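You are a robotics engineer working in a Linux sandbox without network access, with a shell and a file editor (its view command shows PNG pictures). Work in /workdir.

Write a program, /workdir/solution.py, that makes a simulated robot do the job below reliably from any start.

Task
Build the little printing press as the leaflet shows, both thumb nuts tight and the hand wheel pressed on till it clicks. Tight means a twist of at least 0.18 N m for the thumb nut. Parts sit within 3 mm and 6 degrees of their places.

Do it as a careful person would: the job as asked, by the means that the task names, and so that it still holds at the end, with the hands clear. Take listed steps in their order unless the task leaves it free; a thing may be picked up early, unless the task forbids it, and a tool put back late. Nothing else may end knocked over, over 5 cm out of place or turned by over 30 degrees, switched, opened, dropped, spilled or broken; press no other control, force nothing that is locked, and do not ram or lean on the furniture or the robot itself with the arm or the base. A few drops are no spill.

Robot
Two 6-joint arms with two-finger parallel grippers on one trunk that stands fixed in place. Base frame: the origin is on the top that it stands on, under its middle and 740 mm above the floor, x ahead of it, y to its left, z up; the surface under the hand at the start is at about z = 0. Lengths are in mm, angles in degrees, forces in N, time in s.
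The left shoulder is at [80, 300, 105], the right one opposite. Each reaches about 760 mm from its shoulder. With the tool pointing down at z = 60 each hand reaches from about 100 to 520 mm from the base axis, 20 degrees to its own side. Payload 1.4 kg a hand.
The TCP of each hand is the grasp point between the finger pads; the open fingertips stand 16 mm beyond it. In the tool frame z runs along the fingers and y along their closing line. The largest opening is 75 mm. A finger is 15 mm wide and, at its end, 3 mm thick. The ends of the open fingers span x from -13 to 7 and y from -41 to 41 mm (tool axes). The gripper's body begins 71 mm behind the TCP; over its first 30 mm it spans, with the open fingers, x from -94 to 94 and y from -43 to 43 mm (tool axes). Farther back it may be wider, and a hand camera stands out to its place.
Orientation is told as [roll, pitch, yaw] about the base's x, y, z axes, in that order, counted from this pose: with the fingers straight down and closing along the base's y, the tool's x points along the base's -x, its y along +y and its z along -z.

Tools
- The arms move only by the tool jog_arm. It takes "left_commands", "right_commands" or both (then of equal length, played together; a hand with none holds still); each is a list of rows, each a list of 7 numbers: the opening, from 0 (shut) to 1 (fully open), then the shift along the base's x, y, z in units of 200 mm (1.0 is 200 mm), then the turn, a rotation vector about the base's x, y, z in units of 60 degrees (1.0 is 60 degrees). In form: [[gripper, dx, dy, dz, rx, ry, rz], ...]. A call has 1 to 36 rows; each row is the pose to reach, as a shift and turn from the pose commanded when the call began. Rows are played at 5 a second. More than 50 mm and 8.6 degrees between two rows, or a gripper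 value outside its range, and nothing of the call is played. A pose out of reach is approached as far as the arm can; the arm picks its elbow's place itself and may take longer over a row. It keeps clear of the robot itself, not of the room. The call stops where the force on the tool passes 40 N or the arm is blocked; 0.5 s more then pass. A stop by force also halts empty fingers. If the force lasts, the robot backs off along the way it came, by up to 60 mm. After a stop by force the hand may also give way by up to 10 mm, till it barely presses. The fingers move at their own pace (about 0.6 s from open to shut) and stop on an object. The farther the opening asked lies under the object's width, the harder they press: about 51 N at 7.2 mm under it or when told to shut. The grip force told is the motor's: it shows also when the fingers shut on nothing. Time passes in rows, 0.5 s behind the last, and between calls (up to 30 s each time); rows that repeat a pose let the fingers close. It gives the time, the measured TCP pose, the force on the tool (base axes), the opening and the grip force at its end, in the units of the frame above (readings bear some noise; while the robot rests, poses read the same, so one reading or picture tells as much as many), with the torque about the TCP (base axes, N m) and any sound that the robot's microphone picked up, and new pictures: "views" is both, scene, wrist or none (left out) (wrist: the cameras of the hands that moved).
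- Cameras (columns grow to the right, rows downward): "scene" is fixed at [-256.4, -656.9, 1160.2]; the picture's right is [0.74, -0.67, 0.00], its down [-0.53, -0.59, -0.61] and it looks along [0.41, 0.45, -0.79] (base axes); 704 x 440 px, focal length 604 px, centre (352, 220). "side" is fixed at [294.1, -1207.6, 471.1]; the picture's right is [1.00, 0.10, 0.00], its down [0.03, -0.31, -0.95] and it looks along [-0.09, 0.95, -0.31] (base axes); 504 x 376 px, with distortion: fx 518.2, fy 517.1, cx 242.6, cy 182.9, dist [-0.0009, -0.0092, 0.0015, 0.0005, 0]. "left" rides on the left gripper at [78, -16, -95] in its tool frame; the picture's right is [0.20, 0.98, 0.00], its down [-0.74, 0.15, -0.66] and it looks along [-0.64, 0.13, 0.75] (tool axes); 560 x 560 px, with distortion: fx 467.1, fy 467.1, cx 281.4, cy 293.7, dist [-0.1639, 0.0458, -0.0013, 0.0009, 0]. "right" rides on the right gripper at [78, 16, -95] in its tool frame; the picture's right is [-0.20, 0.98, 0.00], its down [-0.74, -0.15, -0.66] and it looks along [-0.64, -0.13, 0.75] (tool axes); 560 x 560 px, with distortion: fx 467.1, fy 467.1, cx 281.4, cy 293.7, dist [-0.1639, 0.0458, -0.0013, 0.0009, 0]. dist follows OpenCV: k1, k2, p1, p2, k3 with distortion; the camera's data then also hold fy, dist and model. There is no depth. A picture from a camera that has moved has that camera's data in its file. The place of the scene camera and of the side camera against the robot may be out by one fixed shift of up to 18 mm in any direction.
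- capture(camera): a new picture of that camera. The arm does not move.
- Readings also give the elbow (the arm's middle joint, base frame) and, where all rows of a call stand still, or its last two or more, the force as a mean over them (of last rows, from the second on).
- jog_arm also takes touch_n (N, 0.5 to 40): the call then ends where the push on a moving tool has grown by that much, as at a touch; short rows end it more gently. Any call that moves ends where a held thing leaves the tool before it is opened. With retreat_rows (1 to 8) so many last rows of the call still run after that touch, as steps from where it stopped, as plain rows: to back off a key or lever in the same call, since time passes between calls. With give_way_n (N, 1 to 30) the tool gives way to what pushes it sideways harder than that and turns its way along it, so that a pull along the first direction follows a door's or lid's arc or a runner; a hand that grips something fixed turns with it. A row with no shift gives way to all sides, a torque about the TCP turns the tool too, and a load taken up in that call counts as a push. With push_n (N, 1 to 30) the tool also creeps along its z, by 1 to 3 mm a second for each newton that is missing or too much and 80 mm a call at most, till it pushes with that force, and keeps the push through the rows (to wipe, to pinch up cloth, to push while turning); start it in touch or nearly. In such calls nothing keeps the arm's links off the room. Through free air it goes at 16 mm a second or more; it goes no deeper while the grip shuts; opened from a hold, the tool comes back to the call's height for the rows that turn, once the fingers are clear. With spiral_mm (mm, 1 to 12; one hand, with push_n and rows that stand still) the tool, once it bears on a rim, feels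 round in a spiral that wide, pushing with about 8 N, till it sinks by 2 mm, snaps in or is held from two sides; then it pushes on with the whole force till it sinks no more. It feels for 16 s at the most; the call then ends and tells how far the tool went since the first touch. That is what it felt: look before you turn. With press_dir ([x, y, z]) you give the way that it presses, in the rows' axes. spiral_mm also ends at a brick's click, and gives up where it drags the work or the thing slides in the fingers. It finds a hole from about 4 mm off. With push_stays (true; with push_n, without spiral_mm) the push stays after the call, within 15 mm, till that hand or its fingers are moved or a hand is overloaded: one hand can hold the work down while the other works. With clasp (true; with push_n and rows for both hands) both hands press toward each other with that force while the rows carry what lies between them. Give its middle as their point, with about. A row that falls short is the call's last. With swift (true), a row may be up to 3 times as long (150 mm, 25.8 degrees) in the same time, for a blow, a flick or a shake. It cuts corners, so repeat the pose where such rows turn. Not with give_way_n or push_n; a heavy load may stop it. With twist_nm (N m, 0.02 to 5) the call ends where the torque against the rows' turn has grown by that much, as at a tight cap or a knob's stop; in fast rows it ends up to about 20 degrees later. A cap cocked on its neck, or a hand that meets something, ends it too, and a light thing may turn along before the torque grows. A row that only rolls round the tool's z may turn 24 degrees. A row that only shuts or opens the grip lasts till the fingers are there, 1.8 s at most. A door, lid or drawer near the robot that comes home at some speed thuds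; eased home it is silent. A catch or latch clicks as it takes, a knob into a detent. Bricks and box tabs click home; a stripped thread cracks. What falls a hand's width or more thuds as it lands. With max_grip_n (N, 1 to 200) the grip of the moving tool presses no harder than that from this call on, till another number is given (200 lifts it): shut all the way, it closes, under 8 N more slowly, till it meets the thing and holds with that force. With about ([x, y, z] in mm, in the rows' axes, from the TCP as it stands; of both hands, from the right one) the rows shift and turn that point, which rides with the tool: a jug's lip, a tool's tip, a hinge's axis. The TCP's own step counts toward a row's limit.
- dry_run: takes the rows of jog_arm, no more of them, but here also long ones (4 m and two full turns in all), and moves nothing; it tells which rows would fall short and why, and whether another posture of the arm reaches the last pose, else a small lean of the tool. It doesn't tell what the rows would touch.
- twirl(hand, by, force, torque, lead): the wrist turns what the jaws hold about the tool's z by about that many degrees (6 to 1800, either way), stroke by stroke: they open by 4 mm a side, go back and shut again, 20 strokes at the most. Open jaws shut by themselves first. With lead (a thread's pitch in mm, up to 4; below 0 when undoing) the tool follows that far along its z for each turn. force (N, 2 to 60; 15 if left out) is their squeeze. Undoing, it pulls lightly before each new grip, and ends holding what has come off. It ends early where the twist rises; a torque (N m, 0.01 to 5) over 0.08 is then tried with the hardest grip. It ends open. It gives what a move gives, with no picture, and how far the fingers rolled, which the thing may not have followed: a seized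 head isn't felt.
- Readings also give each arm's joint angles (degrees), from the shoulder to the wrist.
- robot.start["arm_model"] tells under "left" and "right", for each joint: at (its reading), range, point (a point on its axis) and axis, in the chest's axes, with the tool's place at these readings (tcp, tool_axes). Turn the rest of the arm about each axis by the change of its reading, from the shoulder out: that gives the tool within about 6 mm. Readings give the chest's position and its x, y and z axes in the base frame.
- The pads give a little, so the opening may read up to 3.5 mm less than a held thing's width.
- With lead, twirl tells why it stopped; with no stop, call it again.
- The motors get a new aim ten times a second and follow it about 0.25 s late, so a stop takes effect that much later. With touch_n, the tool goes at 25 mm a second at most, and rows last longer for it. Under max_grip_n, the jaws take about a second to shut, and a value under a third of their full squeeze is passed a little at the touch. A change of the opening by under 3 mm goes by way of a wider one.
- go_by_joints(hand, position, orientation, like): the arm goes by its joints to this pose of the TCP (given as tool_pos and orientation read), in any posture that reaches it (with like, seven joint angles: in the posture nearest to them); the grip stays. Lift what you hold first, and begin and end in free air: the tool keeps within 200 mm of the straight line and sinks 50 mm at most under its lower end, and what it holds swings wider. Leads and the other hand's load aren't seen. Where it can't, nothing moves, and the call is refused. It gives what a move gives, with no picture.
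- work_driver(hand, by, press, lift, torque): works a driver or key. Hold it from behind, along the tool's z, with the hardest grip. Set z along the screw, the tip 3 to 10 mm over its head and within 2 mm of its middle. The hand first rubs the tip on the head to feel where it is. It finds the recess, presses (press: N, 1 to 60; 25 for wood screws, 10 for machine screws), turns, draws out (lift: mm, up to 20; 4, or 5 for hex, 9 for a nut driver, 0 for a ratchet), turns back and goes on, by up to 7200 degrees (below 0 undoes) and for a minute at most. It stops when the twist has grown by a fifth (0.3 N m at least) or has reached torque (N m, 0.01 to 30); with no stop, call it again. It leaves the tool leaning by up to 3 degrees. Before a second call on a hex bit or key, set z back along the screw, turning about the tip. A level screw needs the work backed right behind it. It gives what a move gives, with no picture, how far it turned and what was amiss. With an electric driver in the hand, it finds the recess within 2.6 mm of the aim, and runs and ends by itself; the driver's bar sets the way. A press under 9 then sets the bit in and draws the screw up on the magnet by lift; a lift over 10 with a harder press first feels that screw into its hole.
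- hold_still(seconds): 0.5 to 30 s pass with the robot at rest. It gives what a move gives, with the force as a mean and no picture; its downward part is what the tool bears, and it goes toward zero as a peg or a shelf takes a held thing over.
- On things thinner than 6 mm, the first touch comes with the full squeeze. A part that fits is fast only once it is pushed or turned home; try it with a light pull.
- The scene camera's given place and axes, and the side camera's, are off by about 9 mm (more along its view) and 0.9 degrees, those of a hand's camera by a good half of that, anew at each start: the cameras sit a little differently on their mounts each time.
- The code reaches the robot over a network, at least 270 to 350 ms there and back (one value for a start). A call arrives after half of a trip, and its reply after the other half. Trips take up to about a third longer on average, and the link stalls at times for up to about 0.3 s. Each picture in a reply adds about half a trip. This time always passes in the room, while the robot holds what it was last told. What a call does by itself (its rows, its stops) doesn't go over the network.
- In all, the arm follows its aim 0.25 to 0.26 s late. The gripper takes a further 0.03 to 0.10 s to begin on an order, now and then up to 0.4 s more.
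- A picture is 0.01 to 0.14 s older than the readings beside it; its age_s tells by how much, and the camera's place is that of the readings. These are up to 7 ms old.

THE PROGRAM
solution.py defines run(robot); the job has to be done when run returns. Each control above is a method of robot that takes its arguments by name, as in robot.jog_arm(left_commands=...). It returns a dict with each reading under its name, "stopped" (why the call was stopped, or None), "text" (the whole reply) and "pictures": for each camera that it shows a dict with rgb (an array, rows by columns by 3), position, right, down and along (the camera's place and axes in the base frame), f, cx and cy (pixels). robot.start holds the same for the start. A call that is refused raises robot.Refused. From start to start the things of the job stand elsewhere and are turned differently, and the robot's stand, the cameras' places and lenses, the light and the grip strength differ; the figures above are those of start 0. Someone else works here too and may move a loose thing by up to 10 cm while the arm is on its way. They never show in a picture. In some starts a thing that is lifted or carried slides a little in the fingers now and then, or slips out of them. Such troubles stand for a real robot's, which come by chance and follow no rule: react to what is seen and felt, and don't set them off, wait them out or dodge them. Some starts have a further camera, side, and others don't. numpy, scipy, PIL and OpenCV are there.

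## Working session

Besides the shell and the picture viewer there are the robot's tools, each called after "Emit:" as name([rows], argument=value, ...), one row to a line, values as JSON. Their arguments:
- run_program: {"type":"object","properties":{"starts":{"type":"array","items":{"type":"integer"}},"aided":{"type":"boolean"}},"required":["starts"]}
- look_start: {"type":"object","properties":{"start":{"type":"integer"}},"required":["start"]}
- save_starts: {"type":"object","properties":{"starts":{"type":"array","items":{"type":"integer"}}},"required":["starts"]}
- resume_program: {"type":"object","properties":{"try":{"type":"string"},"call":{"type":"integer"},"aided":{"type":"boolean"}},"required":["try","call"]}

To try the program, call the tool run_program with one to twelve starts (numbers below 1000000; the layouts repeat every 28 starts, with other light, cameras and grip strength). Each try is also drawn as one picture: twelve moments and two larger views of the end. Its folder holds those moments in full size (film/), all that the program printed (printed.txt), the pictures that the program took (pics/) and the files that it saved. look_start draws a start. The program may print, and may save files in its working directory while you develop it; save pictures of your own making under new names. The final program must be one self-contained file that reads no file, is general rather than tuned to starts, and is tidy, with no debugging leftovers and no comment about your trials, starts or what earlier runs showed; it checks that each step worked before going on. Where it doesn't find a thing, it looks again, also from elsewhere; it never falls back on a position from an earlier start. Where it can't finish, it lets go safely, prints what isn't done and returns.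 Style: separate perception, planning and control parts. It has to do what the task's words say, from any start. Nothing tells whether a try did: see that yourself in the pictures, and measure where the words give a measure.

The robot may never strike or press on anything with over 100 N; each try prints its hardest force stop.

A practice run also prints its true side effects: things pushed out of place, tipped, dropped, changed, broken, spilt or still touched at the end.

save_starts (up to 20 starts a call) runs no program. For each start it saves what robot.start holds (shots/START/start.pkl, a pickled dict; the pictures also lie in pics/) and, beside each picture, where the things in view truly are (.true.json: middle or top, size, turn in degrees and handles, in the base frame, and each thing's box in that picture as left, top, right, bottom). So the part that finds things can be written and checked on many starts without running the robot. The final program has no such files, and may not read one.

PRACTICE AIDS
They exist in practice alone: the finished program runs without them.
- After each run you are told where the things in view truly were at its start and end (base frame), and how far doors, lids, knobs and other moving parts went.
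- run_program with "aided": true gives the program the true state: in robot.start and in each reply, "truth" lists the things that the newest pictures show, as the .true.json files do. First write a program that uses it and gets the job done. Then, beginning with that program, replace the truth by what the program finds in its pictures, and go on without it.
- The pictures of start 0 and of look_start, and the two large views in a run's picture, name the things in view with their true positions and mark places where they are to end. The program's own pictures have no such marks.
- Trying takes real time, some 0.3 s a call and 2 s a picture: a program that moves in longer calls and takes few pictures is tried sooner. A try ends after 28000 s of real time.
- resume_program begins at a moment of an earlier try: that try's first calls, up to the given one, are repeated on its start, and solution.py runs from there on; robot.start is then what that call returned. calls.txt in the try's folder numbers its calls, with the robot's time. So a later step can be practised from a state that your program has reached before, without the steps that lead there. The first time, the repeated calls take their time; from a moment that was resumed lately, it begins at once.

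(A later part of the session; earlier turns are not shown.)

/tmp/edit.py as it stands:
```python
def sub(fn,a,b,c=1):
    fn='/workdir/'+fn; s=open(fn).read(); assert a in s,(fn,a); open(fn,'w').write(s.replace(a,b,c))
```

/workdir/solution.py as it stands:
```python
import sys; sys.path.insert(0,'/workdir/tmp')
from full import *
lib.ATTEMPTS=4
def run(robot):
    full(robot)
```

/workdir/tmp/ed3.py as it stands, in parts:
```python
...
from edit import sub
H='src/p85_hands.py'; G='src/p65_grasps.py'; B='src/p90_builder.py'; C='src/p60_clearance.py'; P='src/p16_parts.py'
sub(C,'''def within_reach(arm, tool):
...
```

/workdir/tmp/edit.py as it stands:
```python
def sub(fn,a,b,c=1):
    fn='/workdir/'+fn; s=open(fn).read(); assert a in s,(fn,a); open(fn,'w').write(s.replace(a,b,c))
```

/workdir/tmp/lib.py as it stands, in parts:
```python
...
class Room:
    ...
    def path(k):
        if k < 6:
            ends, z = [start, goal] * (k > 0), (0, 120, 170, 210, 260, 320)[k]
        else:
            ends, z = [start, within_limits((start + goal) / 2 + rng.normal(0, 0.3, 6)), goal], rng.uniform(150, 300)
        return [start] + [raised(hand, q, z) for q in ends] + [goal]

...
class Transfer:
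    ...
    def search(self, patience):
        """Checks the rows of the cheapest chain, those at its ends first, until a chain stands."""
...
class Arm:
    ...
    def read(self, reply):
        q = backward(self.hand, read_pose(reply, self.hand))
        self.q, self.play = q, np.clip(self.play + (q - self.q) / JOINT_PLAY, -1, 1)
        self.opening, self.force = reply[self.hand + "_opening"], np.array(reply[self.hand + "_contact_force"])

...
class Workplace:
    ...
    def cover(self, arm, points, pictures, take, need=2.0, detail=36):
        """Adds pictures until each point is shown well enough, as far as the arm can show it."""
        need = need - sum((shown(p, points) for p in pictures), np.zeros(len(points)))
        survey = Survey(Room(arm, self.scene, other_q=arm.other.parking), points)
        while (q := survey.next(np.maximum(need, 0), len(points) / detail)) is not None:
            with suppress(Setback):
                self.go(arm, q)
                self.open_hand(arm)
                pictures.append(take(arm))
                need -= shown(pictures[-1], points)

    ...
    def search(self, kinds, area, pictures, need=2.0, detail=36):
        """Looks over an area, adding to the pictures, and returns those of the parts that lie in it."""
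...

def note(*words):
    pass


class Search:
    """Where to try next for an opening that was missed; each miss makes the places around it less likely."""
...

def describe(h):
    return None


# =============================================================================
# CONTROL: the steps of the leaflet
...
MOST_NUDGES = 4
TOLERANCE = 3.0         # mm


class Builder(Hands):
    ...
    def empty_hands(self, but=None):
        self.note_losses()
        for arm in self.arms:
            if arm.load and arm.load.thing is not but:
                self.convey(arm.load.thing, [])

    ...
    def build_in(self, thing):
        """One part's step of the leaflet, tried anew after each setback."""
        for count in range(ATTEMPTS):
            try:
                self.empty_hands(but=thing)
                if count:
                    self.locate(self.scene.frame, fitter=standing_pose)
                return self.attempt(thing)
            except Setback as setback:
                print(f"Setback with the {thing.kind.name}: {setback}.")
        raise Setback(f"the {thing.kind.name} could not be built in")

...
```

```bash
cd /workdir; export OMP_NUM_THREADS=1; (timeout 1500 python3 tmp/t16.py 0 84 > tmp/t16.out 2>&1 &) ; cat src/p00_geometry.py src/p15_shapes.py; sed -n 50,158p src/p16_parts.py; sed -n 170,181p src/p16_parts.py
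```

```text
"""Builds the little printing press with a two-armed robot.

The file has three parts. PERCEPTION places each hand camera against the grid of
the work board and fits solid models of the parts to the pictures. PLANNING
chooses grasps, viewpoints and paths. CONTROL moves the arms and carries out the
leaflet's steps, checking each one. Lengths are in mm; poses are 4 x 4 matrices.
"""
import itertools
from collections import Counter
from contextlib import contextmanager, suppress
from copy import copy
from dataclasses import dataclass, field, replace
from functools import cached_property, lru_cache

import cv2
import numpy as np
from scipy import ndimage
from scipy.spatial import ConvexHull, cKDTree
from scipy.spatial.transform import Rotation

# =============================================================================
# Geometry
# =============================================================================

X, Y, Z = np.eye(3)


def unit(v):
    v = np.asarray(v, float)
    return v / np.maximum(np.linalg.norm(v, axis=-1, keepdims=True), 1e-12)


def exp_so3(v):
    return cv2.Rodrigues(np.asarray(v, float))[0]


def log_so3(r):
    return Rotation.from_matrix(r).as_rotvec()


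def nearest_rotation(m):
    u, _, vt = np.linalg.svd(m)
    return u @ vt


def pose(position=(0, 0, 0), rotation=None):
    t = np.eye(4)
    t[:3, 3] = position
    if rotation is not None:
        t[:3, :3] = rotation
    return t


def shift(x=0.0, y=0.0, z=0.0):
    return pose((x, y, z))


def turn(axis, degrees):
    return pose(rotation=exp_so3(unit(axis) * np.radians(degrees)))


def twist(v):
    """The pose made of a shift v[:3] and a rotation vector v[3:] (radians)."""
    return pose(v[:3], exp_so3(v[3:]))


def inverse(t):
    return pose(-t[:3, :3].T @ t[:3, 3], t[:3, :3].T)


def apply(t, points):
    return np.asarray(points, float) @ t[:3, :3].T + t[:3, 3]


def difference(a, b):
    """Shift and rotation vector (radians) that lead from pose a to pose b."""
    return np.r_[b[:3, 3] - a[:3, 3], log_so3(b[:3, :3] @ a[:3, :3].T)]


def displaced(t, d):
    """Pose t shifted by d[:3] and turned about its own origin by d[3:]."""
    return pose(t[:3, 3] + d[:3], exp_so3(d[3:]) @ t[:3, :3])


def gap(a, b):
    """Distance (mm) and angle (degrees) between two poses."""
    d = difference(a, b)
    return float(np.linalg.norm(d[:3])), float(np.degrees(np.linalg.norm(d[3:])))


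def between(a, b, u):
    return displaced(a, difference(a, b) * u)


def angle_between(a, b):
    return float(np.degrees(np.arccos(np.clip(unit(a) @ unit(b), -1, 1))))


def swing(a, b):
    """The smallest rotation that takes direction a to direction b."""
    a, b = unit(a), unit(b)
    axis = np.cross(a, b)
    if np.linalg.norm(axis) < 1e-9:
        return np.eye(3) if a @ b > 0 else exp_so3(np.pi * unit(np.cross(a, X if abs(a[0]) < 0.9 else Y)))
    return exp_so3(unit(axis) * np.arccos(np.clip(a @ b, -1, 1)))


def heading(t):
    return float(np.degrees(np.arctan2(t[1, 0], t[0, 0])))


def wrap(angle, period=360.0):
    return (angle + period / 2) % period - period / 2
# =============================================================================
# Solid models
# =============================================================================

class Solid:
    """A convex piece with its face planes and its edges, each with the normals of its two faces."""

    def __init__(self, corners, bevel=0.0, paint=None):
        self.corners, self.bevel, self.paint = np.asarray(corners, float), bevel, paint
        hull = ConvexHull(self.corners)
        _, first, face = np.unique(hull.equations.round(4) + 0.0, axis=0, return_index=True, return_inverse=True)
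        self.planes, face = hull.equations[first], face.ravel()
        self.triangles = self.corners[hull.simplices]
        self.edges = [(*self.corners[np.delete(simplex, k)], self.planes[face[i], :3], self.planes[face[j], :3])
                      for i, simplex in enumerate(hull.simplices) for k, j in enumerate(hull.neighbors[i])
                      if face[i] < face[j]]

    def moved(self, t):
        return Solid(apply(t, self.corners), self.bevel, self.paint)


def box(x, y, z, bevel=0.0, paint=None):
    """A box from its ranges; a single number stands for the range from its negative to itself."""
    return Solid(list(itertools.product(*[r if np.ndim(r) else (-r, r) for r in (x, y, z)])), bevel, paint)


def prism(axis, section, span, bevel=0.0, paint=None):
    """A convex section, given in the two other axes, drawn out along axis 0, 1 or 2."""
    return Solid([np.insert(np.array(p, float), axis, s) for p in section for s in span], bevel, paint)


def circle(radius, centre=(0, 0), sides=32, phase=0.0):
    angles = np.radians(phase) + np.arange(sides) * 2 * np.pi / sides
    return np.c_[np.cos(angles), np.sin(angles)] * radius + centre


def cylinder(axis, radius, span, centre=(0, 0), bevel=0.0, paint=None):
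    return prism(axis, circle(radius, centre, 32 if radius > 8 else 16), span, bevel, paint)


def rim(axis, radius, level, facing, centre=(0, 0)):
    """The edges of a round hole in a face that looks along (facing = 1) or against an axis."""
    ring = [np.insert(p, axis, level) for p in circle(radius, centre, 16)]
    normal = np.eye(3)[axis] * facing
    return [(a, b, normal, normal) for a, b in zip(ring, ring[1:] + ring[:1])]


class Shape:
    """A union of convex solids, with points along its edges for fitting and on its skin for clearance."""

    def __init__(self, solids, rims=(), step=1.5, grain=5.0):
        self.solids, self.grain = solids, grain
        self.planes = np.vstack([s.planes for s in solids])
        self.first_plane = np.cumsum([0] + [len(s.planes) for s in solids[:-1]])
        self.corners = np.vstack([s.corners for s in solids])
        self.low, self.high = self.corners.min(0), self.corners.max(0)
        self.middle = (self.low + self.high) / 2
        self.radius = float(np.linalg.norm(self.corners - self.middle, axis=1).max())
        rows = []
        for k, edges, bevel in [(k, s.edges, s.bevel) for k, s in enumerate(solids)] + [(-1, rims, 0.0)]:
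            for a, b, n1, n2 in edges:
                count = max(1, round(np.linalg.norm(b - a) / step))
                points = a + np.outer((np.arange(count) + 0.5) / count, b - a)
                rows.append(np.c_[points, np.tile(np.r_[unit(b - a), n1, n2, bevel, k], (count, 1))])
        rows = np.vstack(rows)
        owner = rows[:, 13].astype(int)
        others = np.where(owner[:, None] == np.arange(len(solids)), np.inf, self.distances(rows[:, :3]))
        rows = rows[(others.min(1) > 0.05) | (owner < 0)]
        self.points, self.tangent, self.n1, self.n2 = np.split(rows[:, :12], 4, axis=1)
        self.bevel, self.owner = rows[:, 12], rows[:, 13].astype(int)
        self.crease = ((self.n1 * self.n2).sum(1) < 0.85) | (self.owner < 0)

    @cached_property
    def skin(self):
        """The corners, and points about one grain apart on all faces."""
        points = [self.corners]
        for a, b, c in np.vstack([s.triangles for s in self.solids]):
            n = int(max(np.linalg.norm([b - a, c - a, c - b], axis=1)) / self.grain * 1.5) + 1
            i, j = np.triu_indices(n + 1)
            points.append(a + np.outer(i / n, b - a) + np.outer(1 - j / n, c - a))
        points = np.vstack(points)
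        points = points[self.distances(points).min(1) > -0.5]
        outward = -np.linalg.norm((points - self.middle) / (self.high - self.low), axis=1)
        points = points[np.argsort(outward, kind="stable")]
        return points[np.sort(np.unique(np.floor(points / self.grain), axis=0, return_index=True)[1])]

    def distances(self, points):
        """For each point and solid: how far outside it lies at least (below 0 inside)."""
        return np.maximum.reduceat(points @ self.planes[:, :3].T + self.planes[:, 3], self.first_plane, axis=1)

    def near_sight(self, eye, points, margin):
        """Whether the lines of sight from the eye to the points pass within a margin of its bounding sphere."""
        rays, offset = points - eye, self.middle - eye
        share = np.clip(rays @ offset / ((rays * rays).sum(-1) + 1e-9), 0, 1)
        return ((share[..., None] * rays - offset) ** 2).sum(-1) < (self.radius + margin) ** 2

    def hides(self, eye, points, swell):
        """Whether the lines of sight from the eye to the points meet the shape, swollen by so much."""
        hidden = self.near_sight(eye, points, swell)
        if hidden.any():
            toward = self.planes[:, :3] @ (points[hidden] - eye).T
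            facing = toward < 0
            at = (swell - self.planes[:, 3] - self.planes[:, :3] @ eye)[:, None] / (toward + 1e-12 * ~facing)
            enter = np.maximum.reduceat(at * facing, self.first_plane)
            leave = np.minimum.reduceat(np.where(facing, 1.0, at), self.first_plane)
            hidden[hidden] = (enter < np.minimum(leave, 1)).any(0)
        return hidden


def block(x, y, z):
    """A box that is only there to be kept clear of."""
    return Shape([box(x, y, z)], step=5000)

    @property
    def middle(self):
        return self.shape.middle

    @property
    def nose(self):
        """The point that goes first into the frame."""
        return self.middle - self.way_out * (self.middle - self.shape.low)

    @property
    def radius(self):
        return self.shape.radius

    @property
    def small(self):
        return self.radius < 40

    @property
    def skim(self):
        """How near the fingertips may come to the ground; for a thin part they touch it."""
        return 0.8 if (self.shape.high - self.shape.low).min() > 5 else -0.6

    @cached_property
    def symmetries(self):
        rolls = SAME if self.round_about is None else [turn(self.round_about, a) for a in range(0, 360, 15)]
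        return np.array([roll @ t for roll in rolls for t in self.alike])

    def standing(self, up):
        """Its pose when it rests at the origin with this axis up."""
        t = pose(rotation=swing(up, Z))
        middle, lowest = apply(t, self.middle), apply(t, self.shape.corners)[:, 2].min()
        return shift(-middle[0], -middle[1], -lowest) @ t

    def nearest(self, t, reference):
        """Pose t, turned in a way that leaves the part as it is, as near as can be to the reference."""
        options = [t @ s for s in self.alike]
        if self.round_about is not None:
            axes = [o[:3, :3] @ self.round_about for o in options]
            options = [pose(o[:3, 3], swing(reference[:3, :3] @ self.round_about, axis) @ reference[:3, :3])
                       for o, axis in zip(options, axes)]
        return min(options, key=lambda o: gap(o, reference)[1])


def frame_shape():
    solids = [box(69.7, 64.8, (0, 11.8), 2.0, "teal"), box(31, (-65.3, -64), (1, 11), 0, "yellow")]
    for a in BOTH:
        x = (a * POST_X - 5.9, a * POST_X + 5.9)
        solids += [box(x, 31.8, (11, 23.8), 0.3, "teal"), box(31.7, (a * 47.4, a * 56.6), (49.6, 57), 1.0)]
        for b in BOTH:
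            solids += [box(x, (b * 8.5, b * 31.8), (12, POST_TOP), 1.6, "teal"),
                       cylinder(2, 2.85, (117, 133.7 if a != b else 123.7), (a * POST_X, b * STUD_Y), 0.7),
                       cylinder(2, 3.9, (11, 50), (a * 25, b * 52))]
    return Shape(solids, step=3.0)


def bearing_solids(height, paint):
    """An H section with a notch for the shaft in its top."""
    floor, solids = height - 11, []
    for x, y in (((-9.4, -6.5), 13.9), ((6.5, 9.4), 13.9), ((-6.5, 6.5), 7.9)):
        solids.append(box(x, y, (0, floor), 0.2, paint))
        ear = np.array([(5.4, floor), (y, floor), (y, height), (7.45, height), (5.4, height - 5)])
        solids += [prism(0, ear * (s, 1), x, 0.2, paint) for s in BOTH]
    return solids


def brass_shape():
    lips = [prism(2, np.array([(6.5, 7.9), (-6.5, 7.9), (6.5, 13)]) * s, (22.7, 22.9), 0, "yellow") for s in BOTH]
    return Shape(bearing_solids(22.9, "yellow") + lips, step=1.0)


def white_shape():
    return Shape([s.moved(shift(z=39.9) @ turn(X, 180)) for s in bearing_solids(39.9, "white")], step=1.2)


def roller_shape(shaft_end, paint):
    return Shape([cylinder(0, 16, (-35.6, 35.6), bevel=2.0, paint=paint),
                  cylinder(0, 5, (-57.6, shaft_end), bevel=0.8)], step=2.0)


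def bed_shape():
    handles = [box(21.8, (s * 83.2, s * 94.9), (5.7, 21.7), 1.5, "black") for s in BOTH]
    return Shape([box(38.9, 94.9, (0, 5.7), 0.8)] + handles, step=2.5)


def bridge_shape():
    bars = [box((s * 36.6, s * 55.4), 31.9, (0, 7.8), 0.3, "teal") for s in BOTH]
    holes = [edge for a in BOTH for b in BOTH for level, facing in ((0, -1), (7.8, 1))
             for edge in rim(2, 3.75, level, facing, (a * POST_X, b * STUD_Y))]
    return Shape(bars + [box(36.6, 12.9, (0, 7.8), 0.3, "teal")], holes, step=2.0)


def nut_shape():
    return Shape([cylinder(2, 12.5, (5.6, 15.7), bevel=0.9, paint="yellow"), cylinder(2, 7.2, (0, 6), paint="yellow")],
                 rim(2, 3.35, 15.7, 1) + rim(2, 3.35, 0, -1), step=1.0)


def wheel_shape():
    return Shape([cylinder(0, 27.4, (8.2, 24.2), bevel=1.4, paint="red"),
                  cylinder(0, 10.8, (0, 9), bevel=0.3, paint="red")], rim(0, 5.3, 0, -1))


def skew_grips(height):
    """Grips over two opposite upright edges of a bearing."""
    lines = [apply(turn(Z, angle), X) for angle in (30, 60, -30, -60)]
    return [Grip((0, 0, height), line, round(np.abs(line) @ (18.8, 27.8, 0)), (7,), 4, skew=True) for line in lines]


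FRAME = Kind("frame", frame_shape(), "teal", [], alike=SAME)
           [Grip((0, y, 2), X, 56, (4, 1.5), y / 30) for y in (0, 15, 25, 35, 45)]
           + [Grip((0, y, 2), X, 56, (1, 0, -1), 7) for y in (48, 56)],
           [shift(z=63)], entry=55, drop=6, guided=False, leeway=(8, 12, 2, 10), slides=True, lies_on=BED,
           alike=HALF_TURN + tuple(shift(z=3.7) @ turn(a, 180) for a in (X, Y)))
BLACK = Kind("black roller", roller_shape(77.6, "black"), "black",
             [Grip((x, 0, 0), Y, 32, (7, 5.5, 9), abs(x) / 10) for x in (0, 8, -8, 16, -16)],
             [shift(z=83)], entry=40, guided=False, leeway=(2.5, 4.5, 2, 5), chocks=7, alike=SAME, round_about=X,
             lookalikes=(turn(Z, 180), shift(20) @ turn(Z, 180), shift(20), shift(-20)))
WHITE = Kind("white bearing", white_shape(), "white",
             [Grip((0, 0, 31), X, 19, (4, 7)), Grip((0, 0, 22), X, 19, (6,), 1), Grip((0, 0, 16), X, 19, (6, 10), 2),
              Grip((0, 0, 30), Y, 28, (6, 9), 1.5), *skew_grips(30)],
             [shift(s * POST_X, 0, 77.5) for s in BOTH], entry=40.5, close_fit=40.5, drop=22, leeway=(2, 2, 2, 8),
```

```bash
cd /workdir; cat src/p20_camera.py src/p30_calibration.py src/p62_survey.py src/p67_strokes.py
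```

```text
# =============================================================================
# PERCEPTION: pictures and the grid of the work board
# =============================================================================

GRID_PITCH = 50.0
BOARD_TOP = 6.0


class Picture:
    """One picture, its lens and the camera's pose (right, down, along) in the world."""

    def __init__(self, data):
        self.rgb = np.ascontiguousarray(data["rgb"])
        self.height, self.width = self.rgb.shape[:2]
        self.focal = np.array([data["f"], data.get("fy", data["f"])], float)
        self.centre = np.array([data["cx"], data["cy"]], float) - 0.5
        self.dist = np.array(data.get("dist", np.zeros(5)), float)
        axes = np.array([data["right"], data["down"], data["along"]], float).T
        self.pose = pose(data["position"], nearest_rotation(axes))
        self.blocked = np.zeros((self.height, self.width), bool)
        self.occluders = []
        self.grey = np.zeros(3)         # the log colour that the board has for this camera

    @property
    def smooth(self):
        return smoothed(self)

    @property
    def log(self):
        return np.log(self.smooth + 10)

    def pixels(self, points):
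        """Pixels of points given in the camera's frame; far outside for those not in view."""
        z = np.maximum(points[..., 2], 1e-3)
        x, y = points[..., 0] / z, points[..., 1] / z
        k1, k2, p1, p2, k3 = self.dist
        r2 = np.minimum(x * x + y * y, 4.0)
        s = 1 + r2 * (k1 + r2 * (k2 + r2 * k3))
        u = x * s + 2 * p1 * x * y + p2 * (r2 + 2 * x * x)
        v = y * s + p1 * (r2 + 2 * y * y) + 2 * p2 * x * y
        return np.clip(np.stack([u, v], -1) * self.focal + self.centre, -5000, 5000)

    def project(self, points):
        return self.pixels(apply(inverse(self.pose), points))

    def rays(self, pixels):
        """Rays in the camera's frame, with z = 1."""
        k = np.array([[self.focal[0], 0, self.centre[0]], [0, self.focal[1], self.centre[1]], [0, 0, 1]])
        flat = np.asarray(pixels, float).reshape(-1, 1, 2)
        xy = cv2.undistortPointsIter(flat, k, self.dist, None, None, (cv2.TERM_CRITERIA_COUNT, 12, 0))
        return np.c_[xy.reshape(-1, 2), np.ones(len(flat))]

    def on_level(self, pixels, z):
        """Where the rays through these pixels meet the level plane at height z."""
        d = self.rays(pixels) @ self.pose[:3, :3].T
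        return self.pose[:3, 3] + d * ((z - self.pose[2, 3]) / np.minimum(d[:, 2], -1e-3))[:, None]

    def silhouette(self, shape, t, paint=None):
        """The pixels that a shape covers, or its solids of one paint."""
        mask = np.zeros((self.height, self.width), np.uint8)
        for solid in shape.solids:
            if paint in (None, solid.paint):
                ends = np.array([edge[:2] for edge in solid.edges])
                points = apply(inverse(self.pose) @ t, np.vstack([ends[:, 0], ends[:, 1], ends.mean(1)]))
                if points[:, 2].min() > 10:
                    cv2.fillConvexPoly(mask, cv2.convexHull(self.pixels(points).round().astype(np.int32)), 1)
        return mask

    def block(self, pieces, margin):
        """Marks what placed shapes cover, and so many pixels around it, as not to be looked at."""
        covered = sum((self.silhouette(shape, t) for shape, t in pieces), self.blocked * np.uint8(0))
        self.blocked = self.blocked | (cv2.dilate(covered, np.ones((2 * margin + 1,) * 2, np.uint8)) > 0)

    def hides(self, points, margin=0.0, but=(None, None)):
        """Which points lie behind the picture's occluders; a placed shape is not counted against itself."""
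        hidden, eye = np.zeros(len(points), bool), self.pose[:3, 3]
        if len(points):
            middle = (points.min(0) + points.max(0)) / 2
            spread = np.linalg.norm(points.max(0) - middle) + margin
            for shape, t, swell in self.occluders:
                own_eye, own_middle = (np.array([eye, middle]) - t[:3, 3]) @ t[:3, :3]
                if shape.near_sight(own_eye, own_middle, spread) and not (shape is but[0] and gap(t, but[1])[0] < 15):
                    hidden |= shape.hides(own_eye, (points - t[:3, 3]) @ t[:3, :3], swell + margin)
        return hidden

    def frames(self, pixels, margin):
        return ((pixels >= margin) & (pixels <= np.array([self.width, self.height]) - 1 - margin)).all(-1)

    def meets(self, shape, t):
        """Whether a placed shape may be in view."""
        corners = apply(inverse(self.pose) @ t, shape.corners)
        return bool((corners[:, 2:] * 0.8 > np.c_[corners[:, :2], -corners[:, :2]]).any(0).all())

    def sees(self, pixels, margin=3):
        u, v = np.moveaxis(np.clip(pixels.round().astype(int), 0, [self.width - 1, self.height - 1]), -1, 0)
        return self.frames(pixels, margin) & ~self.blocked[v, u]


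@lru_cache(maxsize=6)
def smoothed(picture):
    return cv2.GaussianBlur(picture.rgb.astype(np.float32), (0, 0), 0.7)


def ramp(values, none, full):
    return np.clip((values - none) / (full - none), 0, 1)


def sample(image, pixels):
    """Bilinear values of an image at an array of pixels."""
    flat = pixels.reshape(-1, 2).astype(np.float32)
    rows = len(flat) // 1000 + 1
    grid = np.zeros((rows * 1000, 2), np.float32)
    grid[:len(flat)] = flat
    out = cv2.remap(image, grid.reshape(rows, 1000, 2), None, cv2.INTER_LINEAR, borderMode=cv2.BORDER_REPLICATE)
    return out.reshape((rows * 1000,) + image.shape[2:])[:len(flat)].reshape(pixels.shape[:-1] + image.shape[2:])


def ground_points(low, high, step, z=BOARD_TOP):
    """A level grid of points; its first index runs along x."""
    x, y = np.meshgrid(*[np.arange(a, b + 1e-6, step) for a, b in zip(low, high)], indexing="ij")
    return np.stack([x, y, np.full_like(x, z)], -1)


def grid_line_points(picture):
    """Middles of thin, slightly bright lines on an even ground: rays, and normals of their sight planes."""
    log = picture.log
    grey = cv2.GaussianBlur(log.mean(2), (0, 0), 0.9)
    gy, gx = np.gradient(grey)
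    gxy, gxx = np.gradient(gx)
    gyy = np.gradient(gy, axis=0)
    a, b, c = (cv2.GaussianBlur(g, (0, 0), 0.8) for g in (gxx, gxy, gyy))
    strength = np.hypot((a - c) / 2, b) - (a + c) / 2
    floor = max(3.5 * np.median(np.abs(a - c)), 0.0012)
    across = 0.5 * np.arctan2(-2 * cv2.GaussianBlur(b, (0, 0), 2.0), cv2.GaussianBlur(c - a, (0, 0), 2.0))
    nx, ny = np.cos(across), np.sin(across)
    step = (gx * nx + gy * ny) / np.maximum(-(gxx * nx * nx + 2 * gxy * nx * ny + gyy * ny * ny), 1e-5)
    v, u = np.nonzero((strength > floor) & (np.abs(step) < 0.6) & ~picture.blocked)
    if len(u) < 50:
        return np.zeros((0, 3)), np.zeros((0, 3))
    normal = np.c_[nx[v, u], ny[v, u]]
    points = np.c_[u, v] + normal * step[v, u, None]
    middle, one, other = (sample(log, points + normal * d) for d in (0, 5, -5))
    rise = (middle - (one + other) / 2).mean(1)
    even = np.abs(one - other).max(1) < 0.03 + 0.5 * rise
    plain = np.ptp(one, axis=1) < 0.5
    keep = even & plain & (rise > 0.015) & (rise < 0.45) & picture.sees(points, 6)
    mask = np.zeros(grey.shape, np.uint8)
    mask[v[keep], u[keep]] = 1
    _, labels, stats, _ = cv2.connectedComponentsWithStats(cv2.dilate(mask, np.ones((2, 2), np.uint8)))
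    keep &= stats[labels[v, u], 2:4].max(1) >= 12
    if keep.sum() < 50:
        return np.zeros((0, 3)), np.zeros((0, 3))
    points, along = points[keep], normal[keep] @ [[0, 1], [-1, 0]]
    rays = picture.rays(points)
    return rays, unit(np.cross(rays, picture.rays(points + along)))


def locate_on_grid(lines, guess, rough):
    """The camera's pose over the grid (whose lines lie at whole pitches, at z = 0), or None.

    Returns the pose and the 6 x 6 information of its shift and turn.
    """
    rays, planes = lines
    if len(rays) < 150:
        return None
    t = guess.copy()
    for width in (0.16, 0.1, 0.06, 0.04, 0.03, 0.03) if rough else ():
        n = planes @ t[:3, :3].T
        axis = np.eye(3)[np.argmin(np.abs(n[:, :2]), 1)]
        miss = (n * axis).sum(1)
        w = np.exp(-(miss / width) ** 2) * ((rays @ t[2, :3]) < -0.35)
        j = np.cross(n, axis)
        t[:3, :3] = exp_so3(np.linalg.solve((j.T * w) @ j + 0.3 * np.eye(3), -(j.T * w) @ miss)) @ t[:3, :3]
    n = planes @ t[:3, :3].T
    d = rays @ t[:3, :3].T
    keep = (np.abs(n[:, :2]).min(1) < 0.11) & (unit(d)[:, 2] < -0.33)
    if keep.sum() < 150:
        return None
    rays, d, across = rays[keep], d[keep], 1 - np.argmin(np.abs(n[keep, :2]), 1)
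    index = np.arange(len(rays))
    if rough:
        heights = t[2, 3] + np.arange(-30, 30.1, 1.0)
        waves = np.exp(2j * np.pi / GRID_PITCH * heights[:, None] * (-d[index, across] / d[:, 2]))
        sums = np.stack([waves[:, across == k].sum(1) for k in (0, 1)], 1)
        best = np.argmax(np.abs(sums).sum(1) * (1 - 0.15 * ((heights - t[2, 3]) / 30) ** 2))
        t[2, 3] = heights[best]
        t[:2, 3] += wrap(-np.angle(sums[best]) * GRID_PITCH / (2 * np.pi) - t[:2, 3], GRID_PITCH)
    for width in (16, 10, 6, 4, 2.5, 1.5, 1.0, 0.8, 0.8):
        d = rays @ t[:3, :3].T
        depth = -t[2, 3] / np.minimum(d[:, 2], -1e-3)
        miss = wrap(t[across, 3] + depth * d[index, across], GRID_PITCH)
        slope = np.eye(3)[across] - np.outer(d[index, across] / d[:, 2], Z)
        per_pixel = depth * np.linalg.norm(slope @ t[:3, :2], axis=1) / 467
        j = np.c_[slope, np.cross(d * depth[:, None], slope)] / per_pixel[:, None]
        miss = miss / per_pixel
        w = 1 / (1 + (miss / width) ** 2) ** 2
        info = (j.T * w) @ j
        t = displaced(t, np.linalg.solve(info + np.diag([0.05] * 3 + [2000] * 3), -(j.T * w) @ miss))
    good = np.abs(miss) < 0.8
    cell = np.round((t[across, 3] + depth * d[index, across]) / GRID_PITCH)
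    counts = [(np.unique(cell[good & (across == k)], return_counts=True)[1] >= 25).sum() for k in (0, 1)]
    if min(counts) < 2 or sum(counts) < 5 or good.sum() < 200 or good.mean() < 0.3:
        return None
    return t, info * min(1.0, 300 / good.sum())
# =============================================================================
# PERCEPTION: what an arm's readings mean in the world
# =============================================================================
# The world frame lies along the board's grid, near the base frame, with z = 0 on the table.

RADIANS = np.r_[1, 1, 1, [np.pi / 180] * 3]
JOINT_PLAY = np.radians(0.15)
SLACK_TORQUES = np.array([1, 0.5, 0.8, 0.17, 0.15, 1])      # N m: the loads that take up the gears' slack


def carried(frame, target):
    """How shifts and turns (degrees) along the axes of a frame displace a target pose."""
    r = frame[:3, :3]
    lever = np.cross(r.T, target[:3, 3] - frame[:3, 3]).T
    return np.block([[r, lever], [np.zeros((3, 3)), r]]) * RADIANS


def strains(links, play):
    """What each joint's error goes with: nothing, its load, the side that the load is on, and its last motion."""
    torques = gravity_torques(links)
    return np.stack([np.ones(6), torques, np.tanh(torques / SLACK_TORQUES), np.ones(6) * play])


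@dataclass
class Sighting:
    """A camera pose measured on the grid, with the joint readings that belong to it."""
    q: np.ndarray
    play: np.ndarray
    pose: np.ndarray
    noise: np.ndarray


class Calibration:
    """The base pose, the joints' zeros, sag, slack and play, and the camera mount of one arm."""

    BASE, ZERO, JOINTS, MOUNT = slice(0, 6), slice(6, 12), slice(6, 30), slice(30, 36)
    MEAN = np.ravel([[0, 0, 0, 0, -0.8, 0],
                     [0, 0, 0, 0, 0, 0],
                     [0, 0.04, 0.04, 0.18, 0.27, 0],
                     [0, 0.28, 0, 0.12, 0.14, 0],
                     [-0.1, -0.02, -0.01, -0.01, -0.02, -0.01],
                     [0, 0, 0, 0, 0, 0]])
    SPREAD = np.ravel([[40, 40, 2.5, 0.3, 0.5, 4],
                       [0.01, 0.7, 0.7, 3.5, 2, 3],
                       [0.001, 0.03, 0.03, 0.1, 0.15, 0.001],
                       [0.001, 0.12, 0.02, 0.06, 0.05, 0.001],
                       [0.05, 0.03, 0.03, 0.03, 0.03, 0.03],
                       [3.5, 3.5, 9, 0.4, 0.4, 0.4]])
    SCATTER = np.diag((np.r_[[0.35] * 3, [0.07] * 3] * RADIANS) ** 2)

    def __init__(self, hand, nominal_mount):
        self.hand, self.nominal_mount = hand, nominal_mount
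        self.forget()

    def forget(self):
        self.values, self.covariance, self.sightings = self.MEAN.copy(), np.diag(self.SPREAD ** 2), []

    @property
    def base(self):
        foot = pose(arm_base(self.hand))
        return foot @ twist(self.values[self.BASE] * RADIANS) @ inverse(foot)

    @property
    def mount(self):
        return self.nominal_mount @ twist(self.values[self.MOUNT] * RADIANS)

    def joint_errors(self, q, play):
        return np.radians((self.values[self.JOINTS].reshape(4, 6) * strains(link_poses(self.hand, q), play)).sum(0))

    def links(self, q, play=0.0):
        """The true poses of the links at the joint readings q."""
        return self.base @ np.array(link_poses(self.hand, q + self.joint_errors(q, play)))

    def tool(self, q, play=0.0):
        return self.links(q, play)[-1] @ pose(TCP_OFFSET)

    def joints(self, tool):
        """The joint readings at which the tool has this true pose (or these, roughly)."""
        q = backward(self.hand, inverse(self.base) @ tool)
        if q.ndim > 1 or np.isnan(q).any():
            return q - np.radians(self.values[self.ZERO])
        return q - self.joint_errors(q - np.radians(self.values[self.ZERO]), 0.0)

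    def camera(self, q, play):
        """The camera's pose and its slopes by the calibration's values."""
        links = self.links(q, play)
        camera = links[-1] @ pose(TCP_OFFSET) @ self.mount
        joints = np.stack([carried(link, camera)[:, 3:] @ axis for link, axis in zip(links, JOINT_AXES)], 1)
        foot = carried(pose(apply(self.base, arm_base(self.hand))), camera)
        return camera, np.hstack([foot, *(joints * strain for strain in strains(links, play)), carried(camera, camera)])

    def refit(self, rounds=1):
        for _ in range(rounds):
            normal, pull = np.diag(self.SPREAD ** -2.0), (self.MEAN - self.values) / self.SPREAD ** 2
            for s in self.sightings:
                camera, slopes = self.camera(s.q, s.play)
                miss, weight = difference(camera, s.pose), np.linalg.inv(s.noise + self.SCATTER)
                if len(self.sightings) > 6:
                    weight = weight / (1 + miss @ weight @ miss / 40)
                normal += slopes.T @ weight @ slopes
                pull += slopes.T @ weight @ miss
            self.covariance = np.linalg.inv(normal)
            self.values = self.values + self.covariance @ pull

    def sight(self, picture, q, play):
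        """Measures the camera's pose on the grid, up to whole squares; None if too little of it shows."""
        camera, slopes = self.camera(q, play)
        doubt = np.sqrt(np.diag(slopes @ self.covariance @ slopes.T))
        found = locate_on_grid(grid_line_points(picture), shift(z=-BOARD_TOP) @ camera, doubt[:3].max() > 3)
        if found is None:
            return None
        return Sighting(q, play, shift(z=BOARD_TOP) @ found[0], np.linalg.inv(found[1] + 1e-6 * np.eye(6)))

    def learn(self, sighting):
        """Takes the sighting in if, moved by whole squares, it agrees with what is known."""
        camera, slopes = self.camera(sighting.q, sighting.play)
        weight = np.linalg.inv(slopes @ self.covariance @ slopes.T + sighting.noise + self.SCATTER)
        nearest = np.round((camera - sighting.pose)[:2, 3] / GRID_PITCH)
        options = [shift(*(nearest + step) * GRID_PITCH) @ sighting.pose
                   for step in itertools.product((-1, 0, 1), repeat=2)]
        surprise = [difference(camera, t) @ weight @ difference(camera, t) for t in options]
        if min(surprise) > 60:
            return False
        sighting.pose = options[int(np.argmin(surprise))]
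        self.sightings = self.sightings[:16] + self.sightings[16:][-40:] + [sighting]
        self.refit(3 if len(self.sightings) < 6 else 1)
        return True

    def learn_afresh(self, sightings):
        """Starts from the one sighting that most of the others agree with."""
        def start_from(first):
            self.forget()
            return sum(self.learn(s) for s in sorted(sightings, key=lambda s: np.abs(s.q - first.q).sum()))

        counts = []
        for first in sightings:
            counts.append(start_from(first))
            if counts[-1] >= 0.8 * len(sightings):
                return
        if counts:
            start_from(sightings[int(np.argmax(counts))])

    def move_world(self, squares):
        for s in self.sightings:
            s.pose = shift(*squares * GRID_PITCH) @ s.pose
        self.values[:2] += squares * GRID_PITCH
        self.refit(2)

    def best_pose(self, q, play, sighting):
        """The camera's pose from the readings and the grid together."""
        camera = self.camera(q, play)[0]
        if not any(sighting is s for s in self.sightings):
            return camera
        gain = self.SCATTER @ np.linalg.inv(self.SCATTER + sighting.noise)
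        return displaced(camera, gain @ difference(camera, sighting.pose))


def tie_together(left, right, start):
    """Shifts the right arm's world by whole squares so that both arms agree on it."""
    read = [read_pose(start, c.hand) for c in (left, right)]
    true = [c.tool(backward(c.hand, t))[:3, 3] for c, t in zip((left, right), read)]
    yaw = (left.values[5] + right.values[5]) / 2
    expected = true[0] + apply(turn(Z, yaw), read[1][:3, 3] - read[0][:3, 3])
    right.move_world(np.round((expected - true[1])[:2] / GRID_PITCH))
def view_worth(lens, cameras, points):
    """How well a camera at one pose or at each of many shows each point, from 0 to 1."""
    offsets = points - cameras[..., None, :3, 3]
    distance = np.linalg.norm(offsets, axis=-1)
    near, steep = np.clip((560 - distance) / 200, 0, 1), np.clip((-offsets[..., 2] / distance - 0.45) / 0.25, 0, 1)
    return lens.sees(lens.pixels(offsets @ cameras[..., :3, :3]), 20) * near * steep


def shown(picture, points):
    """How well a picture that was taken shows each point."""
    worth = view_worth(picture, picture.pose, points)
    seen = np.flatnonzero(worth)
    worth[seen] *= ~picture.hides(points[seen])
    return worth


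@lru_cache(maxsize=None)
def high_postures(count=1500):
    """Postures spread over an arm's reach that hold its hand high and point it more or less down."""
    rng, postures = np.random.default_rng(0), []
    while len(postures) < count:
        q = np.radians(rng.uniform([-95, -50, 35, 45, -35, -105], [95, 44, 130, 83, 35, 105]))
        tool = forward("left", q)
        if 175 < tool[2, 3] < 300 and tool[2, 2] < -0.55:
            postures.append(q)
    return np.array(postures)


class Survey:
    """Chooses, one after another, the views of an arm that add most to what is seen of some points."""

    def __init__(self, room, points):
        arm = room.arm
        self.room, self.points, self.postures = room, points, high_postures()
        self.cameras = np.array([arm.calibration.tool(q) @ arm.calibration.mount for q in self.postures])
        self.worth = np.vstack([view_worth(arm.lens, cameras, points).astype(np.float32)
                                for cameras in np.array_split(self.cameras, 15)])
        self.checked = set()

    def check(self, k):
        self.checked.add(k)
        arm, q, eye = self.room.arm, self.postures[k], self.cameras[k, :3, 3]
        if self.room.clearance(q, MAX_OPENING, arm.carried, 16) < 15:
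            self.worth[k] = 0
        else:
            seen = np.flatnonzero(self.worth[k])
            own = Obstacles(arm_pieces(arm, q)[:2])
            self.worth[k, seen] *= ~(self.room.hides(eye, self.points[seen]) | own.hide(eye, self.points[seen]))

    def next(self, need, least_gain):
        """The next posture, given how much is still needed of each point; None if no view adds enough."""
        way = 1 + 0.12 * np.abs(self.postures - self.room.arm.q).sum(1)
        gain = np.minimum(self.worth, need).sum(1)
        while gain.max() > least_gain:
            k = int(np.argmax(gain * (gain > least_gain) / way))
            if k in self.checked:
                self.worth[np.linalg.norm(self.cameras[:, :3, 3] - self.cameras[k, :3, 3], axis=1) < 50] = 0
                return self.postures[k]
            self.check(k)
            gain[k] = np.minimum(self.worth[k], need).sum()
        return None
@dataclass
class Strokes:
    """How an arm turns a nut: its tool's pose on the seated nut when a stroke begins, and a stroke's angle."""
    arm: "Arm"
    tool: np.ndarray
    angle: float


def clockwise(axis, degrees):
    """A turn about the z of a pose that tightens a right-hand thread."""
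    return axis @ turn(Z, -degrees) @ inverse(axis)


def plan_strokes(rooms, nut, step=10, longest=150):
    """The longest strokes about a nut's axis that an arm can make; the tool leans as little as will do."""
    best, merit = None, -np.inf
    circuit = np.array([turn(Z, -a) for a in range(0, 360, step)])
    grasps = [g for g in grasps_of(NUT) if g.tool[2, 2] < -np.cos(np.radians(46))]
    for grasp, room in itertools.product(sorted(grasps, key=lambda g: g.tool[2, 2]), rooms):
        arm, tools, cost = room.arm, nut @ circuit @ grasp.tool, 2 * angle_between(grasp.tool[:3, 2], -Z)
        postures = arm.calibration.joints(tools)
        fine = (joint_margin(postures) > 5) & np.isfinite(reach_cost(arm, shifted(tools, 8 * Z)))
        if min(fine.sum() * step, longest) - cost > merit:
            fine = [ok and room.clearance(q, TURNING_OPENING, limit=3) > 1 for ok, q in zip(fine, postures)]
            for first in range(len(fine)):
                angle = min(longest, step * ((fine[first:] + fine[:first] + [False]).index(False) - 1))
                if angle >= 30 and angle - cost > merit:
                    best, merit = Strokes(arm, inverse(nut) @ tools[first], angle), angle - cost
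    return best
```

```bash
cd /workdir; export OMP_NUM_THREADS=1; cat > build.py <<'E'
import glob,sys,re
parts=[open(f).read().strip('\n') for f in sorted(glob.glob('/workdir/src/p*.py'))]
txt='\n\n\n'.join(parts)+'\n'
open('/workdir/tmp/lib.py','w').write(txt)
txt=txt.replace('def note(*words):\n    pass\n\n\n','').replace('def describe(h):\n    return None\n\n\n','')
txt=re.sub(r'(?m)^ *note\(.*\)\n','',txt)
assert not re.search(r'\bnote\(|describe\(',txt)
open('/workdir/tmp/final.py','w').write(txt)
if len(sys.argv)>1: open('/workdir/solution.py','w').write(txt)
E
cat > tmp/lint.py <<'E'
import ast,re,builtins,collections,symtable
src=open('/workdir/tmp/final.py').read(); tree=ast.parse(src)
loads=collections.Counter(n.id for n in ast.walk(tree) if isinstance(n,ast.Name) and isinstance(n.ctx,ast.Load))
attrs=collections.Counter(n.attr for n in ast.walk(tree) if isinstance(n,ast.Attribute) and isinstance(n.ctx,ast.Load))
top=[]
for n in tree.body:
    if isinstance(n,(ast.FunctionDef,ast.ClassDef)): top.append(n.name)
    elif isinstance(n,(ast.Import,ast.ImportFrom)): top+=[a.asname or a.name for a in n.names]
    elif isinstance(n,ast.Assign): top+=[m.id for t in n.targets for m in ast.walk(t) if isinstance(m,ast.Name)]
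print('unused top',[t for t in top if not loads[t]]); print('twice',[t for t,c in collections.Counter(top).items() if c>1])
for c in tree.body:
    if isinstance(c,ast.ClassDef):
        for n in c.body:
            nm=n.name if isinstance(n,ast.FunctionDef) else n.target.id if isinstance(n,ast.AnnAssign) else None
            if nm and not nm.startswith('__') and not attrs[nm]: print('unused member',c.name,nm)
print('unused attrs',{n.attr for n in ast.walk(tree) if isinstance(n,ast.Attribute) and isinstance(n.ctx,ast.Store) and not attrs[n.attr]})
for f in ast.walk(tree):
    if isinstance(f,ast.FunctionDef):
        used={n.id for n in ast.walk(f) if isinstance(n,ast.Name) and isinstance(n.ctx,ast.Load)}
        st={n.id for n in ast.walk(f) if isinstance(n,ast.Name) and isinstance(n.ctx,ast.Store)}|{a.arg for a in f.args.args}
        if st-used-{'_','self'}: print('unused local',f.name,st-used-{'_','self'})
def walk(t):
    for s in t.get_symbols():
        if s.is_global() and s.is_referenced() and s.get_name() not in top and not hasattr(builtins,s.get_name()): print('UNDEFINED',t.get_name(),s.get_name())
    for c in t.get_children(): walk(c)
walk(symtable.symtable(src,'f','exec'))
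L=src.split('\n'); print(len(L),'lines; long:',[(i+1,len(l)) for i,l in enumerate(L) if len(l)>120])
E
python3 - <<'E'
import sys; sys.path.insert(0,'/workdir/tmp')
from edit import sub
f='src/p90_builder.py'
sub(f,"TOLERANCE = 3.0         # mm\n","TOLERANCE = 3.0         # mm\nTROUBLES = (Setback, ValueError)    # a fit that breaks down numerically raises the latter\n")
sub(f,"            except Setback as setback:\n                print(f\"Setback","            except TROUBLES as setback:\n                print(f\"Setback")
sub(f,"        except Setback as setback:\n            print(f\"Stopped","        except TROUBLES as setback:\n            print(f\"Stopped")
sub(f,"""        with suppress(Setback):
            self.empty_hands()
        for arm in self.arms:
            with suppress(Setback):""","""        with suppress(*TROUBLES):
            self.empty_hands()
        for arm in self.arms:
            with suppress(*TROUBLES):""")
E
python3 build.py; python3 tmp/lint.py; awk 'length>120' tmp/final.py; cat tmp/t16.out
```

```text
unused top ['STUD_TOP', 'run']
twice []
unused attrs {'force'}
unused local standing_pose {'scene'}
unused local start_thread {'aside'}
UNDEFINED top s
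UNDEFINED top x
UNDEFINED top y
UNDEFINED top side
UNDEFINED top z
UNDEFINED top r
UNDEFINED top p
3245 lines; long: [(527, 125), (1181, 122), (1230, 122), (1312, 125), (1356, 129), (1508, 125), (1553, 121), (1759, 123), (1918, 124), (2207, 125), (2626, 127), (2764, 125), (2907, 122), (3045, 124), (3096, 122), (3177, 123), (3190, 125), (3196, 123)]
HAND_TIPS = [(x, side * y, z) for x, y, z in ((0, 40, 16), (-45, 50, -30), (-100, 60, -60), (100, 30, -90)) for side in BOTH]
    rises = [np.nan_to_num(np.clip(ndimage.gaussian_filter1d(light, 0.8, axis, order=1), -0.08, 0.08)) for axis in (0, 1)]
    shares = [paint_shares(p, kind.colour, (p.silhouette(kind.shape, t, kind.colour) > 0) & ~p.blocked) for p in pictures]
    return fit_shape(kind.shape, t, pictures, belief((7, 7, 5, 8, 8, 10)), (6, 4, 3, 2) if kind.small else (16, 10, 6, 3, 2))
    for t in likely_poses(kind.shape, resting_poses(kind, scene, centre, effort), shifts, views[:3], 0.7 * step, 3 + 3 * effort):
                candidates += [(fit.score - 0.1 * unlikely(kind, scene, place), Thing(kind, fit.pose)) for kind, fit in fits]
            if (np.maximum(self.low - middle, middle - self.high).max(1) < reach).any() or middle[2] < reach + BOARD_TOP:
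    cost = reach_cost(arm, tools) + 6 * (1 - toward_camera @ unit(direction)) + 2.5 * np.abs(np.log(ranges / distances[0]))
        roomy = (w for w in (width + 9, width + 4) if self.release(tool, w)[0] <= height and self.release(tool, w)[1] > 2.5)
            if rows is None or self.rows["leave"][rows[::-2]].sum() + self.rows["take"][rows[-2::-2]].sum() > RELAY_COST + 2:
            views = (self.view(thing.middle, 120 + 1.3 * kind.radius, pictures, see=see, arm=arm) for see in (top[None], None))
        """Comes to a part, looks once more and closes the fingers on it; returns the move from the scene to the readings."""
        return kind not in (NUT, WHEEL) and height < min(kind.drop, kind.entry - kind.sink) and np.linalg.norm(offset) < 3
        free = self.arm.follow(self.postures(end, degrees_per_row, press), twist_nm=torque) and self.angle > end - TIGHT_LAG
        """Takes a part, changing hands or grasps as needed, until it is held fit for a seat; with none, puts it aside."""
        """Slides the parts that lie loose in the press to within a distance of their places; returns those still amiss."""
            if not (self.sits(thing) or self.stands_proud(thing) and self.nudge(thing, self.push_home) and self.sits(thing)):
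        if thing.kind.slides and not self.lies_true(thing, 0.5 * TOLERANCE) and thing.kind in self.review(0.5 * TOLERANCE):
  2 L2 r297 b4 rel-6 J4 -7 -2: STROKES
```

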